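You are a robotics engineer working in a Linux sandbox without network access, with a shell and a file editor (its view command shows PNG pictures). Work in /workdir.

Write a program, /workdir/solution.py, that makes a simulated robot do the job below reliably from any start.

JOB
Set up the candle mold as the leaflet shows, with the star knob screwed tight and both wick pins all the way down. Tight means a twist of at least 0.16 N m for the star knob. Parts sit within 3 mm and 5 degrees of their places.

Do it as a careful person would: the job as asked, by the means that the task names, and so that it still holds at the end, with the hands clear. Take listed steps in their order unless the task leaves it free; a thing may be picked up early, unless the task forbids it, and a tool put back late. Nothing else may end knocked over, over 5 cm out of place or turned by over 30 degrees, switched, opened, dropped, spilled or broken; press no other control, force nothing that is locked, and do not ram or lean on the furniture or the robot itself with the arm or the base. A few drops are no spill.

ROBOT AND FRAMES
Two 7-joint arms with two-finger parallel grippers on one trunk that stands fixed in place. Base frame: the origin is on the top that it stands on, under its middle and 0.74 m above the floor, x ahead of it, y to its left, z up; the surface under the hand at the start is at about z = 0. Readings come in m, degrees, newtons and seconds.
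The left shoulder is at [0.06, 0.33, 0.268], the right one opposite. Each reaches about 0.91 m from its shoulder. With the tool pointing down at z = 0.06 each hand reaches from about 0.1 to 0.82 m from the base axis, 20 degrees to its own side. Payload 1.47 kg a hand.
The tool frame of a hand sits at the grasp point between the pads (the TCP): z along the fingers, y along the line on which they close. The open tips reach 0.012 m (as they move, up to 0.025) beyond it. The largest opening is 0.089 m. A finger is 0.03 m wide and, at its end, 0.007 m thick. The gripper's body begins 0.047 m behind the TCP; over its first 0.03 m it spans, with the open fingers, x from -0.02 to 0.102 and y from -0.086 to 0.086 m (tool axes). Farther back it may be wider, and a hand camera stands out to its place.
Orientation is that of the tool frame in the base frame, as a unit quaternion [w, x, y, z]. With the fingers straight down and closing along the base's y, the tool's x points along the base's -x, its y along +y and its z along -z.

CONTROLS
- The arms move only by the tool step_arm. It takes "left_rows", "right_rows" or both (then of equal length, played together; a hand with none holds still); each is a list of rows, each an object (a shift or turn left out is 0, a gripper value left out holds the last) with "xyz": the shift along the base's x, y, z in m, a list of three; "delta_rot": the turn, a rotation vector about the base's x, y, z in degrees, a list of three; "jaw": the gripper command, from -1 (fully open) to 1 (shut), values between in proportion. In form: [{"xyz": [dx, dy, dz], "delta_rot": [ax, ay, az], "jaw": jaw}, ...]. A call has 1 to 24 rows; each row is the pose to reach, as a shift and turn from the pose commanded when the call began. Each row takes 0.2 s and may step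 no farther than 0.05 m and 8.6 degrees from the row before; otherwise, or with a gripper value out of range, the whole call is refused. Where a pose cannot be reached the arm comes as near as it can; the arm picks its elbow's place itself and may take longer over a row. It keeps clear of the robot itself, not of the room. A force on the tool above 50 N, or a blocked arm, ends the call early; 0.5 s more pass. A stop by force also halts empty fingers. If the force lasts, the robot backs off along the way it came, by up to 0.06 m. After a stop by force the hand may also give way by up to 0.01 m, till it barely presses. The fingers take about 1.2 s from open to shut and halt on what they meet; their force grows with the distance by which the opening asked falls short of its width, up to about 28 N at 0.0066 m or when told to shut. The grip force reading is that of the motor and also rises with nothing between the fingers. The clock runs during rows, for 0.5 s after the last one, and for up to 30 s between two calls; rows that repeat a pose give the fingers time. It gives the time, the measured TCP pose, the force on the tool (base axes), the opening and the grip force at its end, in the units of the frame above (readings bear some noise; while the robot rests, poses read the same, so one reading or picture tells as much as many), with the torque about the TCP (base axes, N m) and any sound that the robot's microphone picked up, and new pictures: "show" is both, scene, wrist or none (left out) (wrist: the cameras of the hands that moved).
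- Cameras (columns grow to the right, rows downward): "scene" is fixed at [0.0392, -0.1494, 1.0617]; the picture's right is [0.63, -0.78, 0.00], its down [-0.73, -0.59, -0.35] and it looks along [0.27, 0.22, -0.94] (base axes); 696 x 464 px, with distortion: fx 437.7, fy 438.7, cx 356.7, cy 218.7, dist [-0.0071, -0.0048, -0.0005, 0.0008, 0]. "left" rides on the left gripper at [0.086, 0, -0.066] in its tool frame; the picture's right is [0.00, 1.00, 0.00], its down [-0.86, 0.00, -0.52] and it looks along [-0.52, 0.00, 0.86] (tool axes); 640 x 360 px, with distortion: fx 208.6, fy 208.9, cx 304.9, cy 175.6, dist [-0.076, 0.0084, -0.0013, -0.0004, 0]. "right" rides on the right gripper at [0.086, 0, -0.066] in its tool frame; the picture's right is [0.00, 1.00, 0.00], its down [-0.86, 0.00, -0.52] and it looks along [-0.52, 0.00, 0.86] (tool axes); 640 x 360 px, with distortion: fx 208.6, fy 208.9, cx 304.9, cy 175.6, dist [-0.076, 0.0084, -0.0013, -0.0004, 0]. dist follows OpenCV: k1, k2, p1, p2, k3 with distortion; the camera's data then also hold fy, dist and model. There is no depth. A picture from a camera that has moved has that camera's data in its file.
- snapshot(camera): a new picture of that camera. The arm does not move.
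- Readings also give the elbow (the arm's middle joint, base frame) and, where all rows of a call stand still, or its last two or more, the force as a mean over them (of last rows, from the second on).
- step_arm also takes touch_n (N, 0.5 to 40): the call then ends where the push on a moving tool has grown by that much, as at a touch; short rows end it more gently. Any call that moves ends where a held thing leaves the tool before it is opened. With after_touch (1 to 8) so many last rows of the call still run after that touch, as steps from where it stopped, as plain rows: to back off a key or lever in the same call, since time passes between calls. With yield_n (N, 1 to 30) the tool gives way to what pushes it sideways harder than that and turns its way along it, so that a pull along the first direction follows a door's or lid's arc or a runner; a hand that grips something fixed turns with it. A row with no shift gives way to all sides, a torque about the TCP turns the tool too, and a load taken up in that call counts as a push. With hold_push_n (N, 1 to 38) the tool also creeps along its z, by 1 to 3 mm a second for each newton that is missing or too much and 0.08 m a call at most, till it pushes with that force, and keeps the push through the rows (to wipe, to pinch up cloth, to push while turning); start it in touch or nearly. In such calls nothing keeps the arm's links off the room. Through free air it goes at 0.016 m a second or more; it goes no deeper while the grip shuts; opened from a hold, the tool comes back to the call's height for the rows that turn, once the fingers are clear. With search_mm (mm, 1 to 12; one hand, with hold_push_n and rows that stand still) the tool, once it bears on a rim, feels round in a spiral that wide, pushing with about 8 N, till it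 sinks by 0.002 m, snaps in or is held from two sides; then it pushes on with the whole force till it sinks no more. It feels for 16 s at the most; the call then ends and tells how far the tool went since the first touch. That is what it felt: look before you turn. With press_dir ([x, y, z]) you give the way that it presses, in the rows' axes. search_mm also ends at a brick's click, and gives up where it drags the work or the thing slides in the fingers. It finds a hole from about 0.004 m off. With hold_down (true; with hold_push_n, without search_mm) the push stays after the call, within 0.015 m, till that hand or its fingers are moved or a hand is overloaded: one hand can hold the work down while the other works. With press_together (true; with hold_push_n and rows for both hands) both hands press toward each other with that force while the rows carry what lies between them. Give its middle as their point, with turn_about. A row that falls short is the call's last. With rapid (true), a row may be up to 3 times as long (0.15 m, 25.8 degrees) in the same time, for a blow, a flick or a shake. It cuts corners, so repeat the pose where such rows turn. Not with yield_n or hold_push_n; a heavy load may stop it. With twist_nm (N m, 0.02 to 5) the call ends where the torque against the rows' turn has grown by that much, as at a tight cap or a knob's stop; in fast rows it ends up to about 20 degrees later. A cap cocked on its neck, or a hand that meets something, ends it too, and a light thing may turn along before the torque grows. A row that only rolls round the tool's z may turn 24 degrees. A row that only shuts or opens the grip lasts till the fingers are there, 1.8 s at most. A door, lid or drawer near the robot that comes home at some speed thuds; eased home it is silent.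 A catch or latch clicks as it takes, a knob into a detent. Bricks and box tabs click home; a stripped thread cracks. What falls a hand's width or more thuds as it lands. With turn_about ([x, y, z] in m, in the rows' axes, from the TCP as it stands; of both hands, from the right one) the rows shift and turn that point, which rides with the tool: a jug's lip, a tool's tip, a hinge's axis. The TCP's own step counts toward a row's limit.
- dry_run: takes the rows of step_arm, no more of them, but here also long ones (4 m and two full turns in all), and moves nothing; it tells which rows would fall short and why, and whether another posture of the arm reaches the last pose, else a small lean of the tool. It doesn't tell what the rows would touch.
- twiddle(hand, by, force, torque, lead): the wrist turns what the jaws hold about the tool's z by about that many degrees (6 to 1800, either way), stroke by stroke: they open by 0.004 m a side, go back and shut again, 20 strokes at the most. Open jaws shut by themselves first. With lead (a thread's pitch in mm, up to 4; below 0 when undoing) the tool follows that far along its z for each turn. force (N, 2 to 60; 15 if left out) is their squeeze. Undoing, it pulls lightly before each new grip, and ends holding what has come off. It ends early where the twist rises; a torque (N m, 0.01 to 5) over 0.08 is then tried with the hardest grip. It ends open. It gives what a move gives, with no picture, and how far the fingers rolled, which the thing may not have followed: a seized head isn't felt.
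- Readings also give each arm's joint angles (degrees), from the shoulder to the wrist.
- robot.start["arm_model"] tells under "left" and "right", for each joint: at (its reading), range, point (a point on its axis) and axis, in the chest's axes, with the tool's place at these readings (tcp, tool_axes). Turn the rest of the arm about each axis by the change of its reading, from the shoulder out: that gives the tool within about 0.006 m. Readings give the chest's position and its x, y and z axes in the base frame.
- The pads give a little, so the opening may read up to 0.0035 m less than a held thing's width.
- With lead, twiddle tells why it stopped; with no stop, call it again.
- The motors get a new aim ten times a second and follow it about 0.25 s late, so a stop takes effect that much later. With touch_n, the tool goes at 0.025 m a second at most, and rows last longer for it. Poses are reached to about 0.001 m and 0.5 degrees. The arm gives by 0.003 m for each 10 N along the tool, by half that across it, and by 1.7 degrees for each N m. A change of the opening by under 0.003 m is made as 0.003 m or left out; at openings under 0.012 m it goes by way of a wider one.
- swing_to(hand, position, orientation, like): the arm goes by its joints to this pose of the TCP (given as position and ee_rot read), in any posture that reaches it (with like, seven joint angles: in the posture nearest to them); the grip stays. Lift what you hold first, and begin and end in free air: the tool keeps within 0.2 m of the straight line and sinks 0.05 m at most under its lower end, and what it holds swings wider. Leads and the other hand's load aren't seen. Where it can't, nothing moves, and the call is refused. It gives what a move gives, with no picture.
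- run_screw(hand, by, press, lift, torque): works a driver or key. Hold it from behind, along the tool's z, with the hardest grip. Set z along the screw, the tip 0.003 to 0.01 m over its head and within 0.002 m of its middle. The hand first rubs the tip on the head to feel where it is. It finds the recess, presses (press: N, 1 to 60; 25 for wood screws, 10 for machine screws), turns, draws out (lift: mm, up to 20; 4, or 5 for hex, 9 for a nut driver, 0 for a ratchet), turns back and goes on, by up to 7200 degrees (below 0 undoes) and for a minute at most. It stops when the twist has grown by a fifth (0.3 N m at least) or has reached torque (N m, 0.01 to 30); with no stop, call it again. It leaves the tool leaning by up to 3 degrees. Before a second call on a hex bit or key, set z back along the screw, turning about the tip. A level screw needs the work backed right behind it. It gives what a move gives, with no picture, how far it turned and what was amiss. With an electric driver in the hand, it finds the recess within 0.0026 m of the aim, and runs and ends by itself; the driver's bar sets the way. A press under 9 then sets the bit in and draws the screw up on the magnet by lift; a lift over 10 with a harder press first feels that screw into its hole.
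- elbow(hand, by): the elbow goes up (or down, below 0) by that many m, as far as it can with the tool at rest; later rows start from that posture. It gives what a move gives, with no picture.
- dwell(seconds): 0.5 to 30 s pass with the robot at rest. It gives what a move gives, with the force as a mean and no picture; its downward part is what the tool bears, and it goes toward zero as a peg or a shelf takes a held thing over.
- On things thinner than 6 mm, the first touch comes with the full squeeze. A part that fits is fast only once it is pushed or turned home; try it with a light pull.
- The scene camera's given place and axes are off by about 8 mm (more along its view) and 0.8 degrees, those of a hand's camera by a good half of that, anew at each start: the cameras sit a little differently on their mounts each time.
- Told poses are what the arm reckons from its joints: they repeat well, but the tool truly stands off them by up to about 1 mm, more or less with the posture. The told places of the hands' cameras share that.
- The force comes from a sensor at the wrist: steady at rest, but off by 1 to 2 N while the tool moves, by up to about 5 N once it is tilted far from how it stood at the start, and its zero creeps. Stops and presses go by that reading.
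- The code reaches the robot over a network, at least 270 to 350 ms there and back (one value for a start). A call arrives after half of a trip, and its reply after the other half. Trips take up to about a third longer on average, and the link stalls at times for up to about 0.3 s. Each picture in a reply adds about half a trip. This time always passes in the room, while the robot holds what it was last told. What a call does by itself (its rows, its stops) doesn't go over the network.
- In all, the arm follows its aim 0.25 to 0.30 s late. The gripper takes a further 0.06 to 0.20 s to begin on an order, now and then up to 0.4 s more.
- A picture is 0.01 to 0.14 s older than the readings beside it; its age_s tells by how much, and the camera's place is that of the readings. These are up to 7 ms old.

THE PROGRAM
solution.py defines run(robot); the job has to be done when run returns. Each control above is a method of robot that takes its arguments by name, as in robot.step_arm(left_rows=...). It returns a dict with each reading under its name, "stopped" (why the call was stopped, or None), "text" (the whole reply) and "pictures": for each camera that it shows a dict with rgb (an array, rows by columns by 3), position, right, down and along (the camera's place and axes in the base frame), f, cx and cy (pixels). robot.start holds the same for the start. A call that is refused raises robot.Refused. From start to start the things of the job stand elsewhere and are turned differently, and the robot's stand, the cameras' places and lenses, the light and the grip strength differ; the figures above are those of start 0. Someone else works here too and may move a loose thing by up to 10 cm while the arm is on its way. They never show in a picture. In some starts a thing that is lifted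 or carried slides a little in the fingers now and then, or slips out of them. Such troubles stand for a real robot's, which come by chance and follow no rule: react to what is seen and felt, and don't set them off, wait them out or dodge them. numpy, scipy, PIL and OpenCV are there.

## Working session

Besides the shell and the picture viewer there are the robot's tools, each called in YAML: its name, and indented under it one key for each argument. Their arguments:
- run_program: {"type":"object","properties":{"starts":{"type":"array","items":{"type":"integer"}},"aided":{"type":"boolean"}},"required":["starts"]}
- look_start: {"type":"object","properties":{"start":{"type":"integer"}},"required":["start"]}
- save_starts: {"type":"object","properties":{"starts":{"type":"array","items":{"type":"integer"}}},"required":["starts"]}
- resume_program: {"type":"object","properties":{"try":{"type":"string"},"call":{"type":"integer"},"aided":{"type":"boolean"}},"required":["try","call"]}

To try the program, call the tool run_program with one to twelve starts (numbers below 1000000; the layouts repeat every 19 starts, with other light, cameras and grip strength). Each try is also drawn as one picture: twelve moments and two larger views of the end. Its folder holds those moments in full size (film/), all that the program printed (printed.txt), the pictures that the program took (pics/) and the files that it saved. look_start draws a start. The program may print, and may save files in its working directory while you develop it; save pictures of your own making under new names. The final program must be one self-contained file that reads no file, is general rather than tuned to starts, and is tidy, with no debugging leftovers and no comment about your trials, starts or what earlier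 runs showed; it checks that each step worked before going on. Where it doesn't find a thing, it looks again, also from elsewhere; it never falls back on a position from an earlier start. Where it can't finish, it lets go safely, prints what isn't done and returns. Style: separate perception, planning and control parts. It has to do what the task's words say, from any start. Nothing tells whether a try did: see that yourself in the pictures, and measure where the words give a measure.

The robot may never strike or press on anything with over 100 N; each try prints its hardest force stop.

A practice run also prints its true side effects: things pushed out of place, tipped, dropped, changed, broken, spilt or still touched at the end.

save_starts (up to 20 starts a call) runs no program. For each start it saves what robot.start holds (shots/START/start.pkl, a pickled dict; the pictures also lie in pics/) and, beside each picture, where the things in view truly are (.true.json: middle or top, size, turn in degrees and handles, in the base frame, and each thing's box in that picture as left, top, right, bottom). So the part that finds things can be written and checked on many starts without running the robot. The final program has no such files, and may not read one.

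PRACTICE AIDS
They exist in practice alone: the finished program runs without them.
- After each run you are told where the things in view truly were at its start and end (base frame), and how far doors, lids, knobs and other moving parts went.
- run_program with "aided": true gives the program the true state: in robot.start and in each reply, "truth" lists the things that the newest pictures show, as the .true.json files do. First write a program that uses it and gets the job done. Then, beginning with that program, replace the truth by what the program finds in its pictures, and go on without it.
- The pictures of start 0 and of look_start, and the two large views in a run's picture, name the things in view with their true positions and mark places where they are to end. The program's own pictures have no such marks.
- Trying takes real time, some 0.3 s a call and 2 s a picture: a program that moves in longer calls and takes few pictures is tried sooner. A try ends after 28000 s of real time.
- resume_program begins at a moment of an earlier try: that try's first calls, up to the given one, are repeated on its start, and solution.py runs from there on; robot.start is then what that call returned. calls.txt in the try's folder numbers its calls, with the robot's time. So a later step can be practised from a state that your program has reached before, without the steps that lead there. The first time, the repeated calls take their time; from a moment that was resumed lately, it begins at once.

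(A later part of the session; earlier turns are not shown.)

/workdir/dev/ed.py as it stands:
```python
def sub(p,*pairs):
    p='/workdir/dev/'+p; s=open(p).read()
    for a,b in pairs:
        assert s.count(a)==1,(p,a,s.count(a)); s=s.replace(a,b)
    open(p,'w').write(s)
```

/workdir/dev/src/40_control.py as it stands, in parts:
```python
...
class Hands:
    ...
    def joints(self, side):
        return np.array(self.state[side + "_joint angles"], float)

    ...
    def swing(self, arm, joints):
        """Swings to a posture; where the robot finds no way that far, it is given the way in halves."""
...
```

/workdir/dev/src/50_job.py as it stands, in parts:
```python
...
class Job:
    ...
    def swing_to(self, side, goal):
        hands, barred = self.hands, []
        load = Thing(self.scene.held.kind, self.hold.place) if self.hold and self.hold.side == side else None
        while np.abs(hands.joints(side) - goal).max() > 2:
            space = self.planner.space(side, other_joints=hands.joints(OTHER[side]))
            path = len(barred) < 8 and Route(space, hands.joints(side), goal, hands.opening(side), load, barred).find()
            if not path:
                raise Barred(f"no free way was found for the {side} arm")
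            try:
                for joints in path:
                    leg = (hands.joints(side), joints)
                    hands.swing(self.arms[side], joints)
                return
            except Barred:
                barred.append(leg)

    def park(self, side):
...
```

```bash
cd /workdir/dev; python3 - <<'E'
from ed import sub
sub('src/50_job.py',
('''                for joints in path:
                    leg = (hands.joints(side), joints)
                    hands.swing(self.arms[side], joints)
                return
            except Barred:
                barred.append(leg)
''','''                for joints in path:
                    hands.swing(self.arms[side], joints)
                return
            except Barred:
                barred.append((hands.joints(side), joints))
'''))
E
cat src/10_parts.py src/20_perception.py
```

```text
# ======================================================================================================
# The kit. Each part has its origin under its middle and its z upward as it sits in the finished mold.
# ======================================================================================================

PLATE = (0.170, 0.076, 0.012)
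CAVITY_X, RECESS_RADIUS, RECESS_FLOOR = 0.045, 0.026, 0.010
POST_RADIUS, POST_TOP = 0.004, 0.124
FLANGE_RADIUS, FLANGE_TOP, PLUG_RADIUS, SEAL_TOP = 0.025, 0.010, 0.0215, 0.018
TUBE_RADIUS, BORE_RADIUS, TUBE_LENGTH = 0.0244, 0.0219, 0.0848
YOKE, BOSS_HEIGHT = (0.146, 0.020, 0.018), 0.006
HUB_RADIUS, HUB_TOP, STAR_RADIUS, STAR_FLATS, KNOB_TOP = 0.008, 0.011, 0.018, 0.032, 0.023
SHAFT_RADIUS, HEAD_RADIUS, HEAD_BOTTOM, PIN_TOP = 0.002, 0.007, 0.096, 0.118
THREAD_PITCH_MM, TIGHT_TWIST = 1.25, 0.22
BOARD = (0.170, 0.190, 0.009)
HOLDER_RADIUS, HOLDER_TOP, PIN_IN_HOLDER = 0.016, 0.049, 0.011
LEAFLET_WIDTH, LEAFLET_LENGTH, LEAFLET_LEAN, LEAFLET_DEPTH = 0.420, 0.297, 27.0, 0.193

TUBE_SEAT = RECESS_FLOOR + FLANGE_TOP
YOKE_TOP = TUBE_SEAT + TUBE_LENGTH + YOKE[2] - BOSS_HEIGHT
SEAT_HEIGHT = {"seal": RECESS_FLOOR, "tube": TUBE_SEAT, "yoke": YOKE_TOP - YOKE[2], "knob": YOKE_TOP,
               "pin": YOKE_TOP - HEAD_BOTTOM}
ENTRY_DEPTH = {"seal": PLATE[2] - RECESS_FLOOR, "tube": SEAL_TOP - FLANGE_TOP, "knob": POST_TOP - YOKE_TOP,
               "yoke": POST_TOP - YOKE_TOP + YOKE[2] - BOSS_HEIGHT, "pin": HEAD_BOTTOM}

SOLIDS = {
    "base": [box(PLATE[0], PLATE[1], 0, PLATE[2]), drum(POST_RADIUS, 0, POST_TOP)],
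    "seal": [drum(FLANGE_RADIUS, 0, FLANGE_TOP), drum(PLUG_RADIUS, FLANGE_TOP, SEAL_TOP)],
    "tube": [drum(TUBE_RADIUS, 0, TUBE_LENGTH)],
    "yoke": [box(YOKE[0], YOKE[1], 0, YOKE[2])],
    "knob": [drum(HUB_RADIUS, 0, HUB_TOP), drum(STAR_RADIUS, HUB_TOP, KNOB_TOP)],
    "pin": [drum(SHAFT_RADIUS, 0, HEAD_BOTTOM), drum(HEAD_RADIUS, HEAD_BOTTOM, PIN_TOP)],
    "board": [box(BOARD[0], BOARD[1], 0, BOARD[2])],
    "holder": [drum(HOLDER_RADIUS, 0, HOLDER_TOP)],
    "leaflet": [box(LEAFLET_WIDTH, 0.02, 0, LEAFLET_LENGTH + 0.006, y=0.008).at(spin("x", -LEAFLET_LEAN)),
                box(LEAFLET_WIDTH, LEAFLET_DEPTH, 0, 0.01, y=0.097), box(LEAFLET_WIDTH, 0.10, 0, 0.16, y=0.135),
                box(0.26, 0.025, 0, 0.26).at(shift(y=0.172) @ spin("x", 8))],
}


def lathe(*profile, x=0.0, y=0.0):
    """Points on a round body with these (radius, height) corners."""
    return np.vstack([ring(radius, 36, z) for radius, z in profile]) + (x, y, 0)


def slab(length, width, corner, *heights, x=0.0):
    """Points round a rectangle with rounded corners, at each height."""
    arcs = carry(spin("z", 7.5), ring(corner, 24))
    outline = arcs + np.sign(arcs) * (length / 2 - corner, width / 2 - corner, 0)
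    return np.vstack([outline + (x, 0, z) for z in heights])


def boss(x):
    """Points on one of the yoke's bosses: a chamfered disc with flat sides."""
    points = lathe((0.0198, 0), (0.0215, 0.002), (0.0215, BOSS_HEIGHT), x=x)
    half_width = np.where(points[:, 2] > 0, 0.0095, 0.008)
    points[:, 1] = np.clip(points[:, 1], -half_width, half_width)
    return points


def lobe(turn):
    """Points round one lobe of the star knob."""
    angle = np.arange(-18, 19, 4.0)
    radius = 0.0151 + 0.0026 * np.cos(np.radians(6 * angle))
    outline = np.vstack([radius[:, None] * spin("z", turn + angle)[:, :3, 0], np.zeros(3)])
    return np.vstack([outline + 0.0116 * UP, outline + 0.0224 * UP])


# Convex lumps, with their paints, whose joint outline is what a camera sees of a part.
LUMPS = {
    "base": [("metal", lathe((POST_RADIUS, PLATE[2]), (POST_RADIUS, POST_TOP - 0.002), (0.0028, POST_TOP)))],
    "seal": [("red", lathe((0.024, 0), (FLANGE_RADIUS, 0.001), (FLANGE_RADIUS, FLANGE_TOP))),
             ("red", lathe((PLUG_RADIUS, FLANGE_TOP), (PLUG_RADIUS, 0.014), (0.0198, SEAL_TOP)))],
    "tube": [("metal", lathe((TUBE_RADIUS, 0), (TUBE_RADIUS, TUBE_LENGTH)))],
    "yoke": [("yellow", slab(YOKE[0], YOKE[1], 0.005, BOSS_HEIGHT, YOKE[2]))]
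    + [("yellow", boss(x)) for x in (-CAVITY_X, CAVITY_X)],
    "knob": [("slate", lathe((HUB_RADIUS, 0), (HUB_RADIUS, HUB_TOP))),
             ("slate", lathe((0.0136, 0.0116), (0.0136, 0.0224)))] + [("slate", lobe(60 * k)) for k in range(6)],
    "pin": [("metal", lathe((0.001, 0), (SHAFT_RADIUS, 0.002), (SHAFT_RADIUS, HEAD_BOTTOM))),
            ("blue", lathe((0.006, HEAD_BOTTOM), (HEAD_RADIUS, 0.097), (HEAD_RADIUS, 0.116), (0.0053, PIN_TOP)))],
    "board": [("not mat", slab(BOARD[0], BOARD[1], 0.010, 0, BOARD[2]))],
    "holder": [("not mat", lathe((HOLDER_RADIUS, 0), (HOLDER_RADIUS, HOLDER_TOP)))],
    "leaflet": [("pale or not mat", carry(pose, slab(LEAFLET_WIDTH, length, 0.001, 0))) for pose, length in (
        (spin("x", 90 - LEAFLET_LEAN) @ shift(y=LEAFLET_LENGTH / 2), LEAFLET_LENGTH),
        (shift(y=LEAFLET_DEPTH / 2 + 0.01), LEAFLET_DEPTH - 0.02))],
}

# Rims of flat faces that are brighter than what lies beyond: (points, face up 1 or down -1, outer 1 or hole -1).
RIMS = {
    "base": [(slab(PLATE[0], PLATE[1], 0.010, PLATE[2]), 1, 1)]
    + [(lathe((RECESS_RADIUS, PLATE[2]), x=x), 1, -1) for x in (-CAVITY_X, CAVITY_X)],
    "seal": [(lathe((0.005, SEAL_TOP)), 1, -1)],
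    "tube": [(lathe((radius, z)), face, side) for radius, side in ((TUBE_RADIUS, 1), (BORE_RADIUS, -1))
             for z, face in ((0, -1), (TUBE_LENGTH, 1))],
    "yoke": [(lathe((radius, z), x=x), face, -1)
             for x, radius, bottom in ((-CAVITY_X, 0.0023, 0), (0, 0.0043, BOSS_HEIGHT), (CAVITY_X, 0.0023, 0))
             for z, face in ((bottom, -1), (YOKE[2], 1))],
}

# Lines along faces that no step or hole crosses: (points, the face's normal).
PLAIN = {"yoke": [(lattice(np.arange(-0.069, 0.0695, 0.001), (y,), (z,)), normal) for side in (-1, 1)
                  for y, z, normal in ((0.0065 * side, YOKE[2], UP), (YOKE[1] / 2 * side, 0.012, (0, side, 0)))]}


def seat_of(kind, end):
    """A part's pose on the base, at its end -1 or 1, or (0) on the post."""
    return shift(end * CAVITY_X, 0, SEAT_HEIGHT[kind])


def spread(shifts, turns):
    """The covariance of a pose from its deviations along (m) and about (degrees) three axes."""
    return np.diag(np.r_[np.broadcast_to(shifts, 3), np.radians(np.broadcast_to(turns, 3))] ** 2)


def spread_about(joint, shifts, turns, middle):
    """The same for deviations along and about a joint's axes, for a body whose middle lies elsewhere."""
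    axes = joint[:3, :3]
    lever = np.block([[axes, np.cross(axes.T, middle - joint[:3, 3]).T], [np.zeros((3, 3)), axes]])
    return lever @ spread(shifts, turns) @ lever.T


def twins_of(kind, step=12, any_turn=False):
    """Motions that leave a part looking the same; round parts, or on request all, turn in these steps."""
    periods = {} if any_turn else {"base": 180, "board": 90, "leaflet": 360, "yoke": 180, "knob": 60}
    turns = spin("z", np.arange(0, 360, periods.get(kind, step)))
    if kind == "tube":
        return np.concatenate([turns, shift(z=TUBE_LENGTH) @ spin("x", 180) @ turns])
    return turns


def nearest_twin(kind, pose, like, any_turn=False):
    """Of the poses in which a part looks the same, the one that is turned most like another."""
    twins = pose @ twins_of(kind, 0.5, any_turn)
    return twins[(twins[:, :3, :3] * like[:3, :3]).sum((1, 2)).argmax()]


@dataclass(eq=False)
class Thing:
    """A thing with its pose, the doubt about that pose, and the parts fitted to it (posed in its own frame)."""
    kind: str
    pose: np.ndarray
    doubt: np.ndarray = field(default_factory=lambda: spread(0.01, 10))
    fitted: list = field(default_factory=list)

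    def members(self):
        return [(self.kind, self.pose)] + [(part.kind, self.pose @ part.pose) for part in self.fitted]

    def solids(self):
        return [solid.at(pose) for kind, pose in self.members() for solid in SOLIDS[kind]]

    def points(self):
        return carry(self.pose, np.vstack([points for _, points in LUMPS[self.kind]]))

    def gap_to(self, pose):
        """How far the thing's points lie from where they would be in that pose, at the most."""
        own = np.vstack([points for _, points in LUMPS[self.kind]])
        return np.linalg.norm(carry(nearest_twin(self.kind, pose, self.pose), own) - self.points(), axis=1).max()

    @property
    def middle(self):
        points = self.points()
        return (points.min(0) + points.max(0)) / 2

    @property
    def size(self):
        return np.ptp(self.points(), axis=0).max()

    @property
    def tilt(self):
        return angle_between(self.pose[:3, 2], UP)


# ======================================================================================================
# Perception
# ======================================================================================================

MAT_COLOUR = np.array([0.62, 1.0, 0.955], np.float32)
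MOUNT_DOUBT = spread(0.005, 0.6)
PROBE_STEP = 0.5
TIP_OVERHANG = 0.6


def paint_match(paint, colours):
    """How well colours, scaled so that the mat has MAT_COLOUR, match a paint or "not" a paint: from 0 to 1."""
    if paint.startswith("not "):
        return 1 - paint_match(paint[4:], colours)
    red, green, blue = np.moveaxis(colours, -1, 0)
    top = np.maximum(np.maximum(red, green), blue) + 0.08
    cool, warm = (green - red) / top, (green - blue) / top
    if paint == "mat":
        return ramp(cool, 0.12, 0.26) * ramp(warm, -0.2, -0.1)
    if paint == "red":
        return ramp(cool, -0.25, -0.45) * ramp(warm, 0.25, 0.15)
    if paint == "yellow":
        return ramp(warm, 0.2, 0.35) * ramp(cool, -0.45, -0.3)
    if paint == "blue":
        return ramp(warm, -0.1, -0.22) * ramp(cool, 0.1, 0.2)
    if paint == "pale":
        return ramp(top, 1.1, 1.4) * ramp(cool, 0.22, 0.12) * ramp(warm - cool, 0.2, 0.1)
    if paint == "slate":
        bluish = ramp(warm - cool, 0.03, -0.05) * ramp(top, 1.6, 1.3) * ramp(warm, -0.3, -0.2)
        black = np.maximum(ramp(top, 0.55, 0.4) * ramp(warm - cool, 0.2, 0.1), ramp(top, 0.36, 0.26))
        return ramp(cool, 0.26, 0.18) * np.maximum(bluish, black)
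    if paint == "dark":
        return ramp(top, 0.9, 0.6) * ramp(cool, 0.26, 0.18)
    raise ValueError(paint)


@dataclass(eq=False)
class Mount:
    """A hand camera's given place in the tool frame, and the correction of its pose with the doubt about that."""
    place: np.ndarray
    pose: np.ndarray = field(default_factory=frame)
    doubt: np.ndarray = field(default_factory=MOUNT_DOUBT.copy)


class View:
    """One picture of a hand's camera."""

    def __init__(self, picture, mount, tool, opening):
        self.mount = mount
        self.given = frame(np.array([picture[axis] for axis in ("right", "down", "along")]).T, carry(tool, mount.place))
        self.focal = np.array([picture["f"], picture.get("fy", picture["f"])])
        self.centre = np.array([picture["cx"], picture["cy"]])
        self.lens = picture.get("dist", [0.0] * 5)
        self.hand = [solid.at(tool) for solid in hand_solids(opening)]
        self.rgb = np.ascontiguousarray(picture["rgb"])
        sparse = self.rgb[::4, ::4].reshape(-1, 3).astype(np.float32)
        green = sparse[:, 1]
        mat = (green - sparse[:, 0] > 0.2 * (green + 10)) & (np.abs(green - sparse[:, 2]) < 0.25 * green)
        self.gain = MAT_COLOUR / np.median(sparse[mat], 0) if mat.mean() > 0.02 else np.float32(1 / 110)

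    @property
    def camera(self):
        return self.given @ self.mount.pose

    def pixels(self, points):
        local = carry(invert(self.camera), points)
        x, y = np.clip(local[..., :2] / np.maximum(local[..., 2:], 1e-4), -4, 4).T
        k1, k2, p1, p2, k3 = self.lens
        square = x * x + y * y
        scale = 1 + square * (k1 + square * (k2 + square * k3))
        return np.stack([x * scale + 2 * p1 * x * y + p2 * (square + 2 * x * x),
                         y * scale + 2 * p2 * x * y + p1 * (square + 2 * y * y)]).T * self.focal + self.centre

    def sees(self, points, solids):
        """Which points lie in the picture and are hidden neither by the hand nor by the solids."""
        pixels, eye = self.pixels(points), self.camera[:3, 3]
        seen = ((pixels > 3) & (pixels < np.array(self.rgb.shape[1::-1]) - 4)).all(1)
        if seen.any():
            sight = unit(points[seen].mean(0) - eye)
            width = np.arccos(np.clip((unit(points[seen] - eye) @ sight).min(), -1, 1))
            for solid in self.hand + solids:
                away, size = solid.pose[:3, 3] - eye, np.linalg.norm(solid.half)
                distance = np.linalg.norm(away)
                if size > distance or np.arccos(away @ sight / distance) < width + np.arcsin(size / distance):
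                    seen[seen] = ~solid.blocks(eye, points[seen])
        return seen

    def colours(self, pixels):
        """The scaled colours at a two-dimensional array of pixels."""
        return cv2.remap(self.rgb, pixels.astype(np.float32), None, cv2.INTER_LINEAR,
                         borderMode=cv2.BORDER_REPLICATE) * self.gain


def walk_round(corners, flat, spacing):
    """Evenly spaced places on a closed line: as points in space, their directions and points in the picture."""
    lengths = np.linalg.norm(np.roll(flat, -1, 0) - flat, axis=1) + 1e-9
    ends = np.cumsum(lengths)
    count = int(np.clip(ends[-1] / spacing, 8, 240))
    places = (np.arange(count) + 0.5) * ends[-1] / count
    side = np.searchsorted(ends, places)
    share = ((ends[side] - places) / lengths[side])[:, None]
    ahead = (side + 1) % len(corners)
    return (share * corners[side] + (1 - share) * corners[ahead], unit(corners[ahead] - corners[side]),
            share * flat[side] + (1 - share) * flat[ahead])


def contour(view, kind, pose):
    """The edges that a part shows: points, their directions, points on their inner side, and their paints."""
    to_camera, pixel = invert(view.camera), 1 / view.focal[0]
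    hulls, edges = [], []

    def flatten(points):
        local = carry(to_camera, points)
        return local[:, :2] / np.maximum(local[:, 2:], 0.005)

    for paint, lump in LUMPS[kind]:
        points = carry(pose, lump)
        flat = flatten(points)
        hull = cv2.convexHull(np.float32(flat * 1000), returnPoints=False)[:, 0]
        hulls.append((paint, points[hull], flat[hull]))
    for paint, corners, flat in hulls:
        points, directions, places = walk_round(corners, flat, 2.5 * pixel)
        outer = np.ones(len(points), bool)
        for _, _, other in hulls:
            if other is not flat:
                outward = unit(np.roll(other, -1, 0) - other)[:, ::-1] * (1, -1)
                outer &= (places @ outward.T - (other * outward).sum(1)).max(1) > 0.5 * pixel
        edges.append((points[outer], directions[outer], 0 * points[outer] + corners.mean(0), [paint] * outer.sum()))
    for rim, face, side in RIMS.get(kind, []):
        corners = carry(pose, rim)
        if face * pose[:3, 2] @ unit(view.camera[:3, 3] - corners.mean(0)) > 0.2:
            points, directions, _ = walk_round(corners, flatten(corners), 2.5 * pixel)
            inner = points + 0.001 * side * np.cross(pose[:3, 2], directions)
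            edges.append((points, directions, inner, ["rim"] * len(points)))
    return [np.concatenate(column) for column in zip(*edges)]


def find_edges(view, kind, pose, solids, reach):
    """Looks for a part's edges within reach (pixels) of where its pose puts them.

    Returns the edge points, how each moves across its edge in the picture (pixels per m), how far off it
    was found, and how sure that is.
    """
    points, directions, inner, paints = contour(view, kind, pose)
    seen = view.sees(points, solids)
    if kind == "knob":  # Its edges do not show against the fingers, which are as dark.
        seen &= view.sees(points + 0.04 * unit(points - view.camera[:3, 3]), [])
    if seen.sum() < 4:
        return np.zeros((0, 3)), np.zeros((0, 3)), np.zeros(0), np.zeros(0)
    points, directions, inner, paints = points[seen], directions[seen], inner[seen], paints[seen]
    pixels = view.pixels(points)
    slopes = np.stack([view.pixels(points + 1e-5 * axis) - pixels for axis in np.eye(3)], -1) / 1e-5
    along = unit(np.einsum("nij,nj->ni", slopes, directions))
    normals = along[:, ::-1] * (1, -1)
    normals *= np.sign(np.einsum("ni,nij,nj->n", normals, slopes, points - inner))[:, None]
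    steps = np.arange(-reach - 2, reach + 2.01, PROBE_STEP)
    probes = pixels[:, None] + steps[:, None] * normals[:, None]
    profile = sum(view.colours(probes + beside * along[:, None]) for beside in (-0.7, 0, 0.7)) / 3
    change = profile[:, 5:-3] - profile[:, 3:-5]
    inside, outside, steps = profile[:, :-8], profile[:, 8:], steps[4:-4]
    strength = np.linalg.norm(change, axis=2)
    sure = 0.6 * ramp(strength, 0.04, 0.2)
    for paint in set(paints) - {"metal"}:
        rows = paints == paint
        if paint == "rim":
            strength[rows] = np.maximum(-change[rows].sum(2) / np.sqrt(3), 0)
            sure[rows] = ramp(strength[rows], 0.04, 0.3)
        else:
            sure[rows] = np.max([paint_match(option, inside[rows]) * (1 - paint_match(option, outside[rows]))
                                 for option in paint.split(" or ")], 0)
        if paint == "slate":  # Its dark sides take on the hue of what they mirror.
            light_in, light_out = inside[rows].max(2), outside[rows].max(2)
            sure[rows] = np.maximum(sure[rows], 0.7 * ramp(light_in, 0.6, 0.45) * ramp(light_out - light_in, 0.1, 0.3))
    peaks = (strength[:, 1:-1] >= strength[:, :-2]) & (strength[:, 1:-1] >= strength[:, 2:])
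    merit = peaks * (np.sqrt(strength) * sure * np.exp(-0.7 * (steps / reach) ** 2))[:, 1:-1]
    rows, best = np.arange(len(points)), merit.argmax(1) + 1
    before, peak, after = (strength[rows, best + i] for i in (-1, 0, 1))
    offsets = steps[best] + PROBE_STEP * np.clip(0.5 * (after - before) / (2 * peak - before - after + 1e-6), -1, 1)
    return points, np.einsum("ni,nij->nj", normals, slopes), offsets, sure[rows, best] * (merit.max(1) > 0)


def stripes(view, thing, solids):
    """How strongly narrow stripes cross the faces of a thing that should be plain, as a share of their brightness."""
    strongest = 0.0
    for line, normal in PLAIN.get(thing.kind, []):
        points = carry(thing.pose, line)
        facing = unit(view.camera[:3, 3] - points) @ thing.pose[:3, :3] @ normal > 0.5
        light = view.colours(view.pixels(points)[None])[0].sum(1) + 0.1
        contrast = np.abs(light / median_filter(light, 15) - 1)
        strongest = max(strongest, (contrast * minimum_filter(facing & view.sees(points, solids), 11)).max())
    return strongest


def wooden(view, thing, solids):
    """How clearly a guess at a lying tube shows the hue of the boards instead: from 0 to 1."""
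    if thing.kind != "tube" or abs(thing.tilt - 90) > 30:
        return 0.0
    points = carry(thing.pose, lattice((-0.008, 0.008), (-0.008, 0.008), np.arange(0.015, 0.07, 0.005)))
    red, _, blue = view.colours(view.pixels(points)[None])[0].T
    hues = ((red - blue) / (red + 0.08))[view.sees(points, solids)]
    return ramp(np.median(hues), 0.06, 0.12) if len(hues) else 0.0


def fit(things, views, others, reaches, mounts=()):
    """Moves the things (and corrects the given camera mounts) till their edges match the views.

    Each pose starts from its doubt and ends with a smaller one. Returns for each thing the share of its edges
    that were confirmed, and how many edges it should show.
    """
    unknowns = list(things) + list(mounts)
    slot = {item: np.arange(6) + 6 * i for i, item in enumerate(unknowns)}
    prior = block_diag(*[np.linalg.inv(item.doubt) for item in unknowns])
    total = np.zeros(len(prior))
    for reach in reaches:
        blocks = []
        pivots = {item: item.middle if item in things else np.zeros(3) for item in unknowns}
        members = [(thing, kind, pose, [solid.at(pose) for solid in SOLIDS[kind]])
                   for thing in list(things) + [other for other in others if other not in things]
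                   for kind, pose in thing.members()]
        for view, (thing, kind, pose, own) in itertools.product(views, members):
            if thing in things:
                solids = [solid for member in members if member[3] is not own for solid in member[3]]
                points, slopes, offsets, sure = find_edges(view, kind, pose, solids, reach)
                jacobian, columns = np.hstack([slopes, np.cross(points - pivots[thing], slopes)]), slot[thing]
                if view.mount in mounts:
                    axes, eye = view.given[:3, :3], view.given[:3, 3]
                    jacobian = np.hstack([jacobian, -slopes @ axes, -np.cross(points - eye, slopes) @ axes])
                    columns = np.r_[columns, slot[view.mount]]
                blocks.append((thing, columns, jacobian, offsets, sure))
        step = np.zeros(len(prior))
        for scale in np.array([0.6, 0.4, 0.25, 0.25]) * reach:
            normal, pull = prior.copy(), -prior @ total
            for _, columns, jacobian, offsets, sure in blocks:
                weights = sure / (1 + ((offsets - jacobian @ step[columns]) / max(scale, 0.6)) ** 2) ** 2
                # Blur makes all edges of a part seem a little too far out or in; that share is left aside.
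                weighted = jacobian.T * weights
                weighted -= np.outer(weighted.sum(1), weights) / (weights.sum() + 12)
                normal[np.ix_(columns, columns)] += weighted @ jacobian
                pull[columns] += weighted @ offsets
            step = np.linalg.solve(normal, pull)
        total += step
        for item in unknowns:
            item.pose = nudged(item.pose, step[slot[item]], pivots[item])
    doubt, confirmed, shown = np.linalg.inv(normal), dict.fromkeys(things, 0.0), dict.fromkeys(things, 0)
    for item in unknowns:
        item.doubt = doubt[np.ix_(slot[item], slot[item])]
    for thing, columns, jacobian, offsets, sure in blocks:
        confirmed[thing] += sure @ np.exp(-(offsets - jacobian @ step[columns]) ** 2 / 2)
        shown[thing] += len(sure)
    return [(confirmed[thing] / max(shown[thing], 1), shown[thing]) for thing in things]


def swivel_to_tip(view, pose, hinge):
    """A held pin's pose, turned about its head round the hinge till its tip is where the view shows it.

    The camera looks along the plane of that swivel, so only the end of the shaft tells of it.
    """
    head = carry(pose, (0, 0, HEAD_BOTTOM + 0.01))
    hinge = hinge * np.sign(np.cross(hinge, pose[:3, 2]) @ (head - view.camera[:3, 3]))
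    poses = np.array([nudged(pose, np.r_[0, 0, 0, angle * hinge], head)
                      for angle in np.radians(np.arange(-14, 14, 0.1))])
    tips = view.pixels(poses[:, :3, 3])
    along, middle = unit(tips[-1] - tips[0]), tips[len(tips) // 2]
    places = (tips - middle) @ along
    steps = np.arange(places[0] - 12, places[-1] + 5, 0.25)
    beside = np.array([-3.5, 0, 3.5])[:, None, None] * along[::-1] * (1, -1)
    left, centre, right = view.colours(middle + steps[:, None] * along + beside)
    ridge = np.minimum(np.linalg.norm(centre - left, axis=1), np.linalg.norm(centre - right, axis=1))
    level = np.convolve(ridge, np.ones(8) / 8, "same")
    before = np.min([np.interp(places - back, steps, level) for back in range(2, 11)], 0)
    fall = before / (np.interp(places + 2.5, steps, level) + 0.1)
    if fall.max() < 2:
        return pose
    rough = places[fall > 0.8 * fall.max()].mean()
    near = np.abs(steps - rough) < 3
    inner, outer = np.interp(rough + np.array([-3, 3]), steps, level)
    end = steps[near][0] + 0.25 * ramp(ridge[near], outer, inner).sum()
    return poses[np.abs(places + TIP_OVERHANG - end).argmin()]
```

```bash
cd /workdir/dev; cat src/25_scene.py; cat dbg.py
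```

```text
@dataclass
class Patch:
    """A level area at some height, maybe with a hole, that shows a paint.

    A strict patch may be out of view, but counts heavily where it shows another paint.
    """
    height: float
    paint: str
    area: Solid
    hole: Solid = None
    strict: bool = False


@dataclass
class Sign:
    """How a thing shows from above: patches round the anchor, a point of the thing, which rests in an attitude.

    The patches are tried in the turns given, on a map with this step.
    """
    patches: list
    anchor: tuple
    attitudes: list
    turns: range = range(1)
    step: float = 0.004


def blot(height, paint, around, size, gap):
    """A round or oblong patch of one paint in a band of another."""
    def area(more):
        return drum(size[0] / 2 + more, -1, 1) if len(size) == 1 else box(size[0] + 2 * more, size[1] + 2 * more, -1, 1)
    return [Patch(height, paint, area(0)), Patch(height, around, area(gap + 0.012), area(gap))]


def leaflet_patches():
    """From whichever side it is seen, the leaflet hides the mat, which shows close round its foot."""
    foot, band = blot(0.0, "not mat", "mat", (LEAFLET_WIDTH - 0.02, LEAFLET_DEPTH - 0.02), 0.02)
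    lean = np.tan(np.radians(LEAFLET_LEAN))
    sheet = [Patch(height, "not mat", box(LEAFLET_WIDTH - 0.02, 0.024, -1, 1, y=height * lean - LEAFLET_DEPTH / 2))
             for height in (0.08, 0.16, 0.24)]
    return [band] + [replace(patch, strict=True) for patch in [foot] + sheet]


def attitudes(turns=(0,), tilts=(0,), rolls=(0,)):
    return [spin("z", turn) @ spin("y", tilt) @ spin("z", roll)
            for turn, tilt, roll in itertools.product(turns, tilts, rolls)]


KIT = {"leaflet": 1, "base": 1, "board": 2, "tube": 2, "seal": 2, "pin": 2, "yoke": 1, "knob": 1}
FLAT_LYING = ("leaflet", "base", "board")
HALF_ROUND, COMPASS = range(0, 180, 6), range(0, 360, 30)
TUBE_MIDDLE, PIN_HEAD = (0, 0, TUBE_LENGTH / 2), (0, 0, (HEAD_BOTTOM + PIN_TOP) / 2)
SIGNS = {
    "leaflet": [Sign(leaflet_patches(), (0, LEAFLET_DEPTH / 2, 0), attitudes((0, 180)), range(0, 360, 5), 0.01)],
    "base": [Sign(blot(PLATE[2], "pale", "mat", PLATE[:2], 0.003), (0, 0, 0), attitudes((0, 180)), HALF_ROUND, 0.005)],
    "base with parts": [Sign(blot(PLATE[2], "not mat", "mat", PLATE[:2], 0.003), (0, 0, 0), attitudes((0, 180)),
                             HALF_ROUND, 0.005)],
    "board": [Sign(blot(BOARD[2], "not mat", "mat", BOARD[:2], 0.003), (0, 0, 0), attitudes(), HALF_ROUND, 0.005)],
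    "tube": [Sign(blot(0.09, "dark", "not dark", (0.038,), 0.003), (0, 0, TUBE_LENGTH), attitudes()),
             Sign(blot(0.04, "not mat", "mat", (TUBE_LENGTH, 0.04), 0.006), TUBE_MIDDLE, attitudes(tilts=(90,)),
                  HALF_ROUND),
             Sign(blot(0.045, "pale", "not pale", (TUBE_LENGTH, 0.024), 0.008), TUBE_MIDDLE, attitudes(tilts=(90,)),
                  HALF_ROUND)],
    "seal": [Sign(blot(0.02, "red", "not red", (0.044,), 0.008), (0, 0, FLANGE_TOP),
                  attitudes(tilts=(0, 180)) + attitudes(COMPASS[::3], (18,))),
             Sign(blot(0.03, "red", "not red", (0.014, 0.044), 0.012), (0, 0, 0.008), attitudes((0, 180), (90,)),
                  HALF_ROUND)],
    "yoke": [Sign(blot(0.02, "yellow", "not yellow", YOKE[:2], 0.006), (0, 0, BOSS_HEIGHT),
                  list(spin("x", (0, 90, 180, 270))), HALF_ROUND),
             Sign([Patch(height, "yellow", drum(0.005, -1, 1)) for height in (0.02, 0.073, 0.13)], (0, 0, 0.012),
                  attitudes(COMPASS, (90,)))],
    "pin": [Sign(blot(0.12, "blue", "not blue", (0.014,), 0.006), (0, 0, 0.11), attitudes()),
            Sign(blot(0.012, "blue", "not blue", (0.016,), 0.006), PIN_HEAD, attitudes(range(0, 360, 10), (87,)))],
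    "knob": [Sign(blot(0.02, "slate", "not slate", (0.028,), 0.008), (0, 0, 0.014),
                  attitudes((0, 20, 40), (0, 180)) + attitudes(COMPASS, (50, 90), (30,)))],
}
DRIFT = spread((0.001, 0.001, 0.0001), (0.03, 0.03, 1))
SEAT_PLAY = {"seal": 0.005, "tube": 0.005, "yoke": 0.004, "knob": 0.004, "pin": 0.0025}
HEIGHTS_OVER_SEAT = {"knob": (0.0, 0.004, 0.007), "pin": (0.0, 0.005, 0.011, 0.018, 0.026)}
TABLE_MIDDLE, TABLE_SPAN = np.array([0.5, 0.0, 0.0]), np.array([0.5, 0.66])


def square_grid(span, step):
    """Points in rows and columns, up to span (in x and y) from the origin."""
    xs, ys = (step * np.arange(-count, count + 1) for count in np.broadcast_to(span / step, 2).astype(int))
    return np.stack(np.meshgrid(xs, ys, [0.0], indexing="ij"), -1)[:, :, 0]


def paint_maps(views, points, paints, solids):
    """How well a grid of points matches each paint, the nearer views counting more; and which points show."""
    known, matches = np.zeros(points.shape[:2]), {paint: 0 for paint in paints}
    for view in views:
        seen = view.sees(points.reshape(-1, 3), solids).reshape(known.shape)
        weight = seen / ((points - view.camera[:3, 3]) ** 2).sum(2)
        colours = view.colours(view.pixels(points))
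        known += weight
        for paint in matches:
            matches[paint] += weight * paint_match(paint, colours)
    return {paint: np.float32(match / (known + 1e-6)) for paint, match in matches.items()}, np.float32(known > 0)


def sightings(views, sign, solids, middle, span):
    """Places within span of the middle where the views show a sign, best first: (pose, how well it matches)."""
    size = max(np.linalg.norm(np.abs(patch.area.pose[:2, 3]) + patch.area.half[:2]) for patch in sign.patches)
    places, cells = middle * (1, 1, 0) + square_grid(span, sign.step), square_grid(size, sign.step)
    scores = np.ones((len(sign.turns),) + places.shape[:2], np.float32)
    for height in {patch.height for patch in sign.patches}:
        patches = [patch for patch in sign.patches if patch.height == height]
        matches, known = paint_maps(views, places + height * UP, [patch.paint for patch in patches], solids)
        for (score, turn), patch in itertools.product(zip(scores, sign.turns), patches):
            turned = carry(spin("z", -turn), cells)
            mask = (patch.area.distance(turned) < 0) & (patch.hole.distance(turned) > 0 if patch.hole else True)
            match, seen = (cv2.filter2D(values, -1, np.float32(mask / mask.sum()), borderType=cv2.BORDER_CONSTANT)
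                           for values in (matches[patch.paint], known))
            share = (match + 1 - seen) ** 5 if patch.strict else match / np.maximum(seen, 0.7)
            score *= np.clip(share, 0, 1) ** (2 / len(sign.patches))
    best = scores.max(0)
    while best.max() > 0.12:
        row, column = np.unravel_index(best.argmax(), best.shape)
        place = places[row, column]
        yield shift(*place) @ spin("z", sign.turns[scores[:, row, column].argmax()]), float(best[row, column])
        best[np.linalg.norm(places - place, axis=2) < 0.02 + size / 4] = 0


class Scene:
    """What is known of the table and the things on it."""

    def __init__(self, columns):
        self.things = []
        self.robot = MAST + columns
        self.outline = self.spots = self.bare_spots = None
        self.calibrated = False
        self.held = None
        self.last_fitted = []

    def of_kind(self, kind):
        return [thing for thing in self.things if thing.kind == kind]

    def missing(self, kind):
        return KIT[kind] - sum(member == kind for thing in self.things for member, _ in thing.members())

    def solids(self, without=None):
        return self.robot + [solid for thing in self.things if thing is not without for solid in thing.solids()]

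    def map_table(self, views):
        """Finds the outline of the mat, spots all over it, and those before the robot with bare mat all round."""
        places = TABLE_MIDDLE + square_grid(TABLE_SPAN, 0.005)
        matches, _ = paint_maps(views, places, ["mat"], self.robot)
        mat = cv2.medianBlur(np.uint8(matches["mat"] > 0.5), 5)
        count, labels, stats, _ = cv2.connectedComponentsWithStats(mat)
        if count < 2:
            raise Trouble("the mat is not in view")
        areas = stats[1:, cv2.CC_STAT_AREA]
        mat = np.isin(labels, 1 + np.flatnonzero(areas > 0.15 * areas.max()))
        self.outline = cv2.convexHull(np.float32(places[mat][:, :2]))
        self.spots = np.array([spot for spot in places[::2, ::2].reshape(-1, 3) if self.on_table(spot)])
        bare = (cv2.erode(np.uint8(mat), np.ones((15, 15))) > 0) & (places[..., 0] > 0.19)
        self.bare_spots = places[::4, ::4][bare[::4, ::4]]

    def on_table(self, point, margin=0.0):
        return cv2.pointPolygonTest(self.outline, point[:2].tolist(), True) > -margin

    def floor_under(self, points, margin=0.0):
        """The height of the mat, a board or the base plate under each point; they count as wider by the margin."""
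        floor = np.zeros(len(points))
        for thing in self.of_kind("board") + self.of_kind("base"):
            plate = thing.solids()[0]
            floor[plate.distance(points * (1, 1, 0) + plate.half[2] * UP) < margin] = 2 * plate.half[2]
        return floor

    def odds_of(self, guess):
        """How likely a pose is before looking.

        Most parts stand upright, the yoke is seldom askew or on its end, and no part floats or cuts into a board.
        """
        if guess.kind in FLAT_LYING:
            return 1.0
        points = guess.points()
        sunk, lifted = ((points[:, 2] - self.floor_under(points, margin)).min() for margin in (-0.002, 0.002))
        odds = np.interp(guess.tilt, (1.5, 3, 120, 150), (1.0, 0.9, 0.9, 0.8))
        if guess.kind == "yoke":
            rise = np.abs(guess.pose[2, :3])
            odds *= (0.8 if rise.max() < np.cos(np.radians(0.25)) else 1.0) * (0.5 if rise[0] > 0.9 else 1.0)
        return odds * (0.6 if sunk < -0.004 or lifted > 0.004 else 1.0)

    def resting(self, kind, pose):
        """Guesses at a thing, with the doubt of a first sighting: the pose at each height at which it could rest."""
        guess = Thing(kind, pose, spread((0.012, 0.012, 0.0003), (0.1, 0.1, 7)))
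        heights, askew = set(self.floor_under(pose[:3, 3] + ring(0.012, 8))), []
        if kind in FLAT_LYING:
            heights = {0.0}
        elif kind == "pin" and guess.tilt < 1:
            heights, guess.doubt = {PIN_IN_HOLDER}, spread((0.012, 0.012, 0.0003), 0.3)
        elif kind == "pin":
            head = carry(pose, PIN_HEAD)
            guess.doubt = spread_about(shift(*head), (0.012, 0.012, 0.0003), (2, 2, 7), guess.middle)
            heights = set(pose[2, 3] - head[2] + HEAD_RADIUS + self.floor_under(head + ring(0.012, 8)))
        elif kind == "yoke":
            heights = {height + pose[2, 3] - guess.points()[:, 2].min() for height in heights}
            askew = [Thing(kind, moved(pose, (max(heights) - pose[2, 3]) * UP), spread((0.012, 0.012, 0.002), 7))]
        elif guess.tilt >= 1:
            points, guess.doubt = guess.points(), spread((0.012, 0.012, 0.002), 7)
            heights = {round(pose[2, 3] + (floor - points[:, 2]).max(), 3)
                       for floor in (min(heights), self.floor_under(points))}
        return [Thing(kind, moved(pose, (height - pose[2, 3]) * UP), guess.doubt) for height in heights] + askew

    def best_leaflet(self, guesses, views):
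        """Fits each guess to all views at once; its merit tells how much of the hidden mat it accounts for."""
        hidden, explained = 1.0, np.zeros(len(guesses))
        for guess in guesses:
            fit([guess], views, [], (14, 8, 5, 3, 2))
        for view in views:
            spots = self.spots[view.sees(self.spots, self.robot)]
            if len(spots):
                votes = 1 - 3 * paint_match("mat", view.colours(view.pixels(spots)[None])[0])
                hidden += np.maximum(votes, 0).sum()
                explained += [votes @ (sheet.blocks(view.camera[:3, 3], spots) | foot.blocks(view.camera[:3, 3], spots))
                              for sheet, foot, *_ in (guess.solids() for guess in guesses)]
        return 2 * explained.max() / hidden, guesses[explained.argmax()]

    def best_guess(self, guesses, views, without):
        """Fits each guess to the nearest views that show it; returns the best one's merit and that guess."""
        if guesses[0].kind == "leaflet":
            return self.best_leaflet(guesses, views)
        points, solids = guesses[0].points()[::7] + 0.002 * UP, self.solids(without)
        worth = [view.sees(points, solids).mean() ** 2 / np.linalg.norm(view.camera[:3, 3] - points.mean(0))
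                 for view in views]
        views = [views[i] for i in np.argsort(worth)[::-1][:3 if self.calibrated else 1] if worth[i] > 0]
        others, flaws = [thing for thing in self.things if thing is not without], {}
        for used, reaches, keep in ((views[:1], (8, 4), 5), (views, (4, 3, 2), 1)):
            merits = []
            for guess in guesses:
                doubt = guess.doubt
                (share, shown), = fit([guess], used, others, reaches)
                if guess not in flaws:
                    flaws[guess] = sum(ramp(stripes(view, guess, solids), 0.08, 0.18) + wooden(view, guess, solids)
                                       for view in used)
                merits.append(self.odds_of(guess) * share * ramp(shown, 0, 20) * (1 - flaws[guess] / 2))
                guess.doubt = guess.doubt if keep == 1 else doubt
            guesses = [guesses[i] for i in np.argsort(merits)[::-1][:keep]]
        return max(merits), guesses[0]

    def candidates(self, kind, count, overviews, views, old=None):
        """The likeliest new things of a kind, best first, with their merits; near an old one, if that is given."""
        middle, span = (old.middle, 0.11 + old.size / 2) if old else (TABLE_MIDDLE, TABLE_SPAN)
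        fitted = old.fitted if old else self.last_fitted if kind == "base" else []
        found, (tries, overhang) = [], (8, 0.04) if kind == "leaflet" and not old or fitted else (count + 2, 0.0)
        for sign in SIGNS["base with parts" if fitted else kind]:
            on_table = ((place, match) for place, match in sightings(overviews, sign, self.solids(old), middle, span)
                        if self.on_table(place[:3, 3], overhang))
            first = 0
            for place, match in itertools.islice(on_table, tries):
                first = max(first, match)
                if match < 0.35 * first:
                    break
                poses = [place @ attitude for attitude in sign.attitudes]
                guesses = [guess for pose in poses
                           for guess in self.resting(kind, moved(pose, -pose[:3, :3] @ sign.anchor * (1, 1, 0)))]
                for guess in guesses:
                    guess.fitted = list(fitted)
                merit, guess = self.best_guess(guesses, views, old)
                found.append((merit + match, merit, guess))
        for total, merit, guess in sorted(found, key=lambda entry: -entry[0]):
            gaps = [np.linalg.norm(guess.middle - Thing(kind, pose).middle)
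                    for thing in self.things if thing is not old for member, pose in thing.members() if member == kind]
            if merit > 0.15 and total > 0.85 and min(gaps, default=1) > (0.16 if kind == "board" else 0.03):
                yield merit, guess

    def discover(self, overviews, views, kinds=tuple(KIT)):
        """Looks all over the table for the things that are missing, and adds those that it finds."""
        for kind in kinds:
            count = self.missing(kind)
            for _, thing in itertools.islice(self.candidates(kind, count, overviews, views), count):
                self.things.append(thing)
                if kind == "pin" and thing.tilt < 10:
                    self.things.append(Thing("holder", shift(*thing.pose[:2, 3])))

    def start_anew(self, overviews, views):
        """With the cameras calibrated, measures the leaflet again and finds all other things afresh."""
        _, leaflet = self.best_leaflet(self.resting("leaflet", self.of_kind("leaflet")[0].pose), views)
        self.things, self.calibrated = [leaflet], True
        self.discover(overviews, views)

    def calibrate(self, mount, views):
        """Corrects a camera's mount from views of the same things; returns whether all views agree on the base."""
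        marks = [thing for thing in self.things if thing.kind not in ("leaflet", "holder") and thing.tilt < 1]
        for mark in marks:
            mark.doubt = spread((0.01, 0.01, 0.0003), (0.1, 0.1, 5))
        fit(marks, views, self.things, (14, 9, 6, 4, 3, 2, 2), [mount])
        base = self.of_kind("base")[0]
        checks = [self.follow(base, view, base) for view in views if self.shows(base, view)]
        return all(share > 0.35 and base.gap_to(guess.pose) < 0.009 for share, guess in checks)

    def shows(self, thing, view):
        """Whether enough of a thing is in view to tell if it is there."""
        points = np.vstack([solid.surface() for solid in thing.solids()]) * (1, 1, 0.95) + 0.002 * UP
        return view.sees(points, self.solids(thing)).mean() > 0.5

    def follow(self, thing, view, old):
        """Fits a new guess at the old thing to one view; returns its confirmed share and that guess."""
        guess = Thing(thing.kind, thing.pose, thing.doubt + DRIFT, thing.fitted)
        if thing.kind in FLAT_LYING:
            guess.pose, guess.doubt = shift(*thing.pose[:2, 3]) @ spin("z", heading(thing.pose)), 9 * DRIFT
        (share, _), = fit([guess], [view], [other for other in self.things if other is not old], (5, 3, 2))
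        return share, guess

    def refind(self, thing, views):
        """A thing near its known pose or, if that matches better, what the newest view shows round there."""
        known = Thing(thing.kind, thing.pose, thing.doubt + 9 * DRIFT, thing.fitted)
        merit, known = self.best_guess([known], views, thing)
        options = [(merit / self.odds_of(known) ** 0.7, known)]
        options += itertools.islice(self.candidates(thing.kind, 1, views[-1:], views, thing), 1)
        return max(options, key=lambda option: option[0])[1]

    def update(self, views, focus, target=None):
        """Checks the things near the focus, and most closely the target, in the newest view.

        A target that is gone is taken off the list; a neighbour stays where it was unless it clearly shows
        elsewhere. Returns how far any of them has moved.
        """
        view, farthest = views[-1], 0.0
        for thing in sorted(self.things, key=lambda thing: thing is not target):
            if thing is not target and (thing is self.held or thing.kind == "holder" or not self.shows(thing, view)
                                        or np.linalg.norm((thing.middle - focus)[:2]) > 0.22):
                continue
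            closely = thing is target and thing.kind != "base"
            share, guess = self.follow(self.refind(thing, views) if closely else thing, view, thing)
            if share < 0.35:
                anew = self.follow(self.refind(thing, [view]), view, thing)
                share, guess = anew if anew[0] > share + 0.1 else (share, guess)
            gap = thing.gap_to(guess.pose) / (3 if thing.kind in ("leaflet", "board") else 1)
            if share > (0.25 if thing is target or gap < 0.004 else 0.45):
                farthest = max(farthest, gap)
                thing.pose, thing.doubt = guess.pose, guess.doubt
            elif thing is target:
                self.lose(thing)
                return np.inf
        return farthest

    def lose(self, thing):
        self.things.remove(thing)
        if thing.kind == "base":
            self.last_fitted = thing.fitted

    def measure_held(self, view, tool, opening):
        """Fits the held part; it is taken to have slid or swivelled between the pads only where that fits better.

        A pose gains nothing by hiding edges that would otherwise show.
        """
        part, others = self.held, [thing for thing in self.things if thing is not self.held]
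        pads, place, fits, usual = tool @ shift(z=0.015), invert(tool) @ part.pose, [], None
        narrowing = min(opening / (2 * FLANGE_RADIUS), 1.0) if part.kind == "seal" else 1.0
        squash = invert(place) @ np.diag([1.0, narrowing, 1.0, 1.0]) @ place
        for slide, swivel, reaches, odds in ((0.0002, 0.2, (4, 2), 1.0), (0.003, 0.4, (8, 4, 2), 0.9),
                                             (0.003, 4.0, (8, 4, 2), 0.8), (0.012, 12.0, (18, 10, 5, 3, 2), 0.7)):
            doubt = spread_about(pads, (slide / 12, 0.001, 0), (0.4, swivel, 0.4), part.middle)
            guess = Thing(part.kind, part.pose @ squash, doubt + spread((0.0001, 0.0001, slide), 0))
            (share, shown), = fit([guess], [view], others, reaches)
            usual = usual or max(shown, 1)
            fits.append((odds * share * min(shown / usual, 1), guess.pose @ np.linalg.inv(squash)))
        merit, pose = max(fits, key=lambda entry: entry[0])
        if merit > 0.2:
            part.pose = pose
        return merit > 0.2

    def measure_on(self, mold, part, view, doubt, heights=(0.0,)):
        """Fits a part on the mold by itself, from some heights over its seat; returns the best share and pose."""
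        rest = Thing("base", mold.pose, fitted=[other for other in mold.fitted if other is not part])
        others, fits = [thing for thing in self.things if thing is not mold] + [rest], []
        for height in heights:
            guess = Thing(part.kind, moved(mold.pose @ part.pose, height * UP), doubt)
            (share, shown), = fit([guess], [view], others, (6, 3, 2))
            fits.append((share * ramp(shown, 0, 20), guess.pose))
        return max(fits, key=lambda entry: entry[0])

    def pin_seat(self, mold, end, view):
        """A pin's seat at one end of the mold, under the hole of the yoke as that really lies."""
        seat = mold.pose @ seat_of("pin", end)
        yoke = next(part for part in mold.fitted if part.kind == "yoke")
        share, pose = self.measure_on(mold, yoke, view, spread((0.001, 0.001, 0.0003), 0.6))
        if share > 0.5:
            holes = carry(pose, [(-CAVITY_X, 0, YOKE[2]), (CAVITY_X, 0, YOKE[2])])
            seat[:2, 3] = holes[np.linalg.norm(holes - seat[:3, 3], axis=1).argmin(), :2]
        return seat

    def seat(self, part, end, view):
        """Counts a part as fitted if the view shows it in its seat; otherwise it is a loose part again.

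        The knob is on its thread by then and stays there; it fails the check only if it clearly shows too high.
        """
        mold = self.of_kind("base")[0]
        seat = nearest_twin(part.kind, seat_of(part.kind, end), invert(mold.pose) @ part.pose, part.kind == "knob")
        fitted = Thing(part.kind, seat)
        self.things.remove(part)
        mold.fitted.append(fitted)
        self.update([view], mold.middle, mold)
        if part.kind in HEIGHTS_OVER_SEAT:
            doubt, least = spread((0.0005, 0.0005, 0.003), (0.3, 0.3, 1.8)), 0.6
        else:
            doubt, least = spread((0.003, 0.003, 0.001), 1.8), 0.3
        share, pose = self.measure_on(mold, fitted, view, doubt, HEIGHTS_OVER_SEAT.get(part.kind, (0.0,)))
        shown, seated = share > least, fitted.gap_to(invert(mold.pose) @ pose) < SEAT_PLAY[part.kind]
        if part.kind == "knob" or shown and seated:
            return seated or not shown
        mold.fitted.remove(fitted)
        if shown:
            self.things.append(Thing(part.kind, pose, 9 * DRIFT))
        return False


# ---- development only: logging
import pickle, time, traceback
LOG = open('log.txt', 'w')
def say(*a): print(*a, file=LOG, flush=True)
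def r1(v, k=1000, n=1): return np.round(np.array(v, float) * k, n).tolist()
class Spy:
    def __init__(s, robot):
        s.r = robot; s.start = robot.start; s.Refused = robot.Refused; s.state = robot.start; s.n = 0; s.calls = 0; s.truth = []
    def __getattr__(s, name):
        def call(**k):
            try: o = getattr(s.r, name)(**k)
            except s.r.Refused as e: say('   REFUSED', name, e); raise
            s.calls += 1
            if 'left_position' in o: s.state = o
            if name == 'snapshot':
                s.n += 1; s.truth = o.get('truth', [])
                pickle.dump(dict(tag='', side=k['camera'], pic=o['pictures'][k['camera']], truth=s.truth, state={a: b for a, b in s.state.items() if a not in ('pictures', 'text', 'truth', 'arm_model')}), open('view%03d.pkl' % s.n, 'wb'))
                say(f'   c{s.calls} view{s.n}')
            else:
                h = k.get('hand') or ('left' if 'left_rows' in k else 'right'); rows = k.get(h + '_rows'); d = ''
                if rows: d = f"{len(rows)}x " + ' '.join(f"{a}={r1(b) if a == 'xyz' else r1(b, 1, 2)}" for a, b in rows[-1].items() if a != 'delta_rot' or np.abs(b).max() > 0.05)
                opts = {a: b for a, b in k.items() if a not in ('hand', 'position', 'orientation', 'like', 'press_dir') and not a.endswith('_rows')}
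                say(f"   c{s.calls} t{o['time_s']:.0f} {name[:5]} {h[0]} {d} {opts or ''} -> {r1(o[h + '_position'])} F{o[h + '_contact_force']} Tz{o[h + '_ft_torque'][2]} op{o[h + '_opening'] * 1000:.1f}/{o[h + '_grasp_force']:.0f} {(o['stopped'] or '')[:110]}" + (' SOUND ' + str(o.get('heard')) if o.get('heard') else ''))
            return o
        return call
def err_of(spy, thing):
    out = []
    for t in things_from_truth(spy.truth):
        if t.kind == thing.kind:
            c = carry(thing.pose, [0, 0, t.height / 2]); out.append((np.linalg.norm(c - t.centre), r1(c - t.centre), round(thing.tilt, 1), t.raw['tilt'], round((heading(thing.pose) - t.raw['yaw'] + 30) % 60 - 30, 1)))
    return min(out)[1:] if out else None
def run(robot):
    if not robot.start.get('pictures'): robot.start['pictures'] = {h: robot.snapshot(camera=h)['pictures'][h] for h in SIDES}
    spy = Spy(robot); job = Job(spy); plans = []; t0 = time.process_time()
    def wrap(name, before=None, after=None):
        obj = job if hasattr(job, name) else job.hands if hasattr(job.hands, name) else job.planner
        f = getattr(obj, name)
        def g(*a):
            say('>>', name, before(*a) if before else '')
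            try: o = f(*a)
            except Trouble as e: say('!!', name, type(e).__name__, e); raise
            if after: say('<<', name, after(o, *a))
            return o
        setattr(obj, name, g)
    def taking(t):
        plans.append(f'{t.part.kind[:2]}:{t.take.side[0]}{t.grasp.pitch}' + '*' * (not t.goal.on_mold)); return plans[-1], round(float(t.cost), 1)
    wrap('take', taking); wrap('deliver'); wrap('set_down'); wrap('search'); wrap('insert'); wrap('screw_down', None, lambda o, *a: o); wrap('fetch', None, lambda o, *a: round(time.process_time() - t0))
    wrap('lower', None, lambda o, *a: round(o * 1000, 1)); wrap('start_thread', None, lambda o, a: o); wrap('sight', None, lambda o, *a: (r1(o[:3, 3]), r1(job.hold.place[:3, 3])))
    wrap('survey', None, lambda o: [(t.kind, r1(t.pose[:3, 3], n=0), round(t.tilt)) for t in job.scene.things])
    shares, fits, scene = {}, [], job.scene
    follow, measure_on, best_guess, plain_fit = scene.follow, scene.measure_on, scene.best_guess, fit
    def spy_follow(thing, view, old):
        o = follow(thing, view, old); shares[old] = o[0]; return o
    def spy_on(mold, part, *a):
        share, pose = measure_on(mold, part, *a); T = invert(mold.pose @ part.pose) @ pose
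        say('report', part.kind, round(share, 2), r1(T[:3, 3]), round(angle_between(T[:3, 2], UP), 1)); return share, pose
    def spy_fit(things, *a):
        o = plain_fit(things, *a)
        if len(things) == 1 and scene.held and things[0].kind == scene.held.kind: fits.append(round(float(o[0][0]), 2))
        return o
    scene.follow, scene.measure_on, globals()['fit'] = spy_follow, spy_on, spy_fit
    wrap('look_at', None, lambda o, t, *a: (t.kind, err_of(spy, t), round(float(shares.get(t, -1)), 2)))
    wrap('check_hold', None, lambda o, v: (err_of(spy, job.scene.held), fits[-4:]))
    if 'prepare' in globals(): prepare(job, spy)
    try:
        job.assemble(); job.finish()
    except Exception:
        traceback.print_exc(file=LOG); LOG.flush(); raise
    print(' '.join(plans), 'cpu', round(time.process_time() - t0))
```

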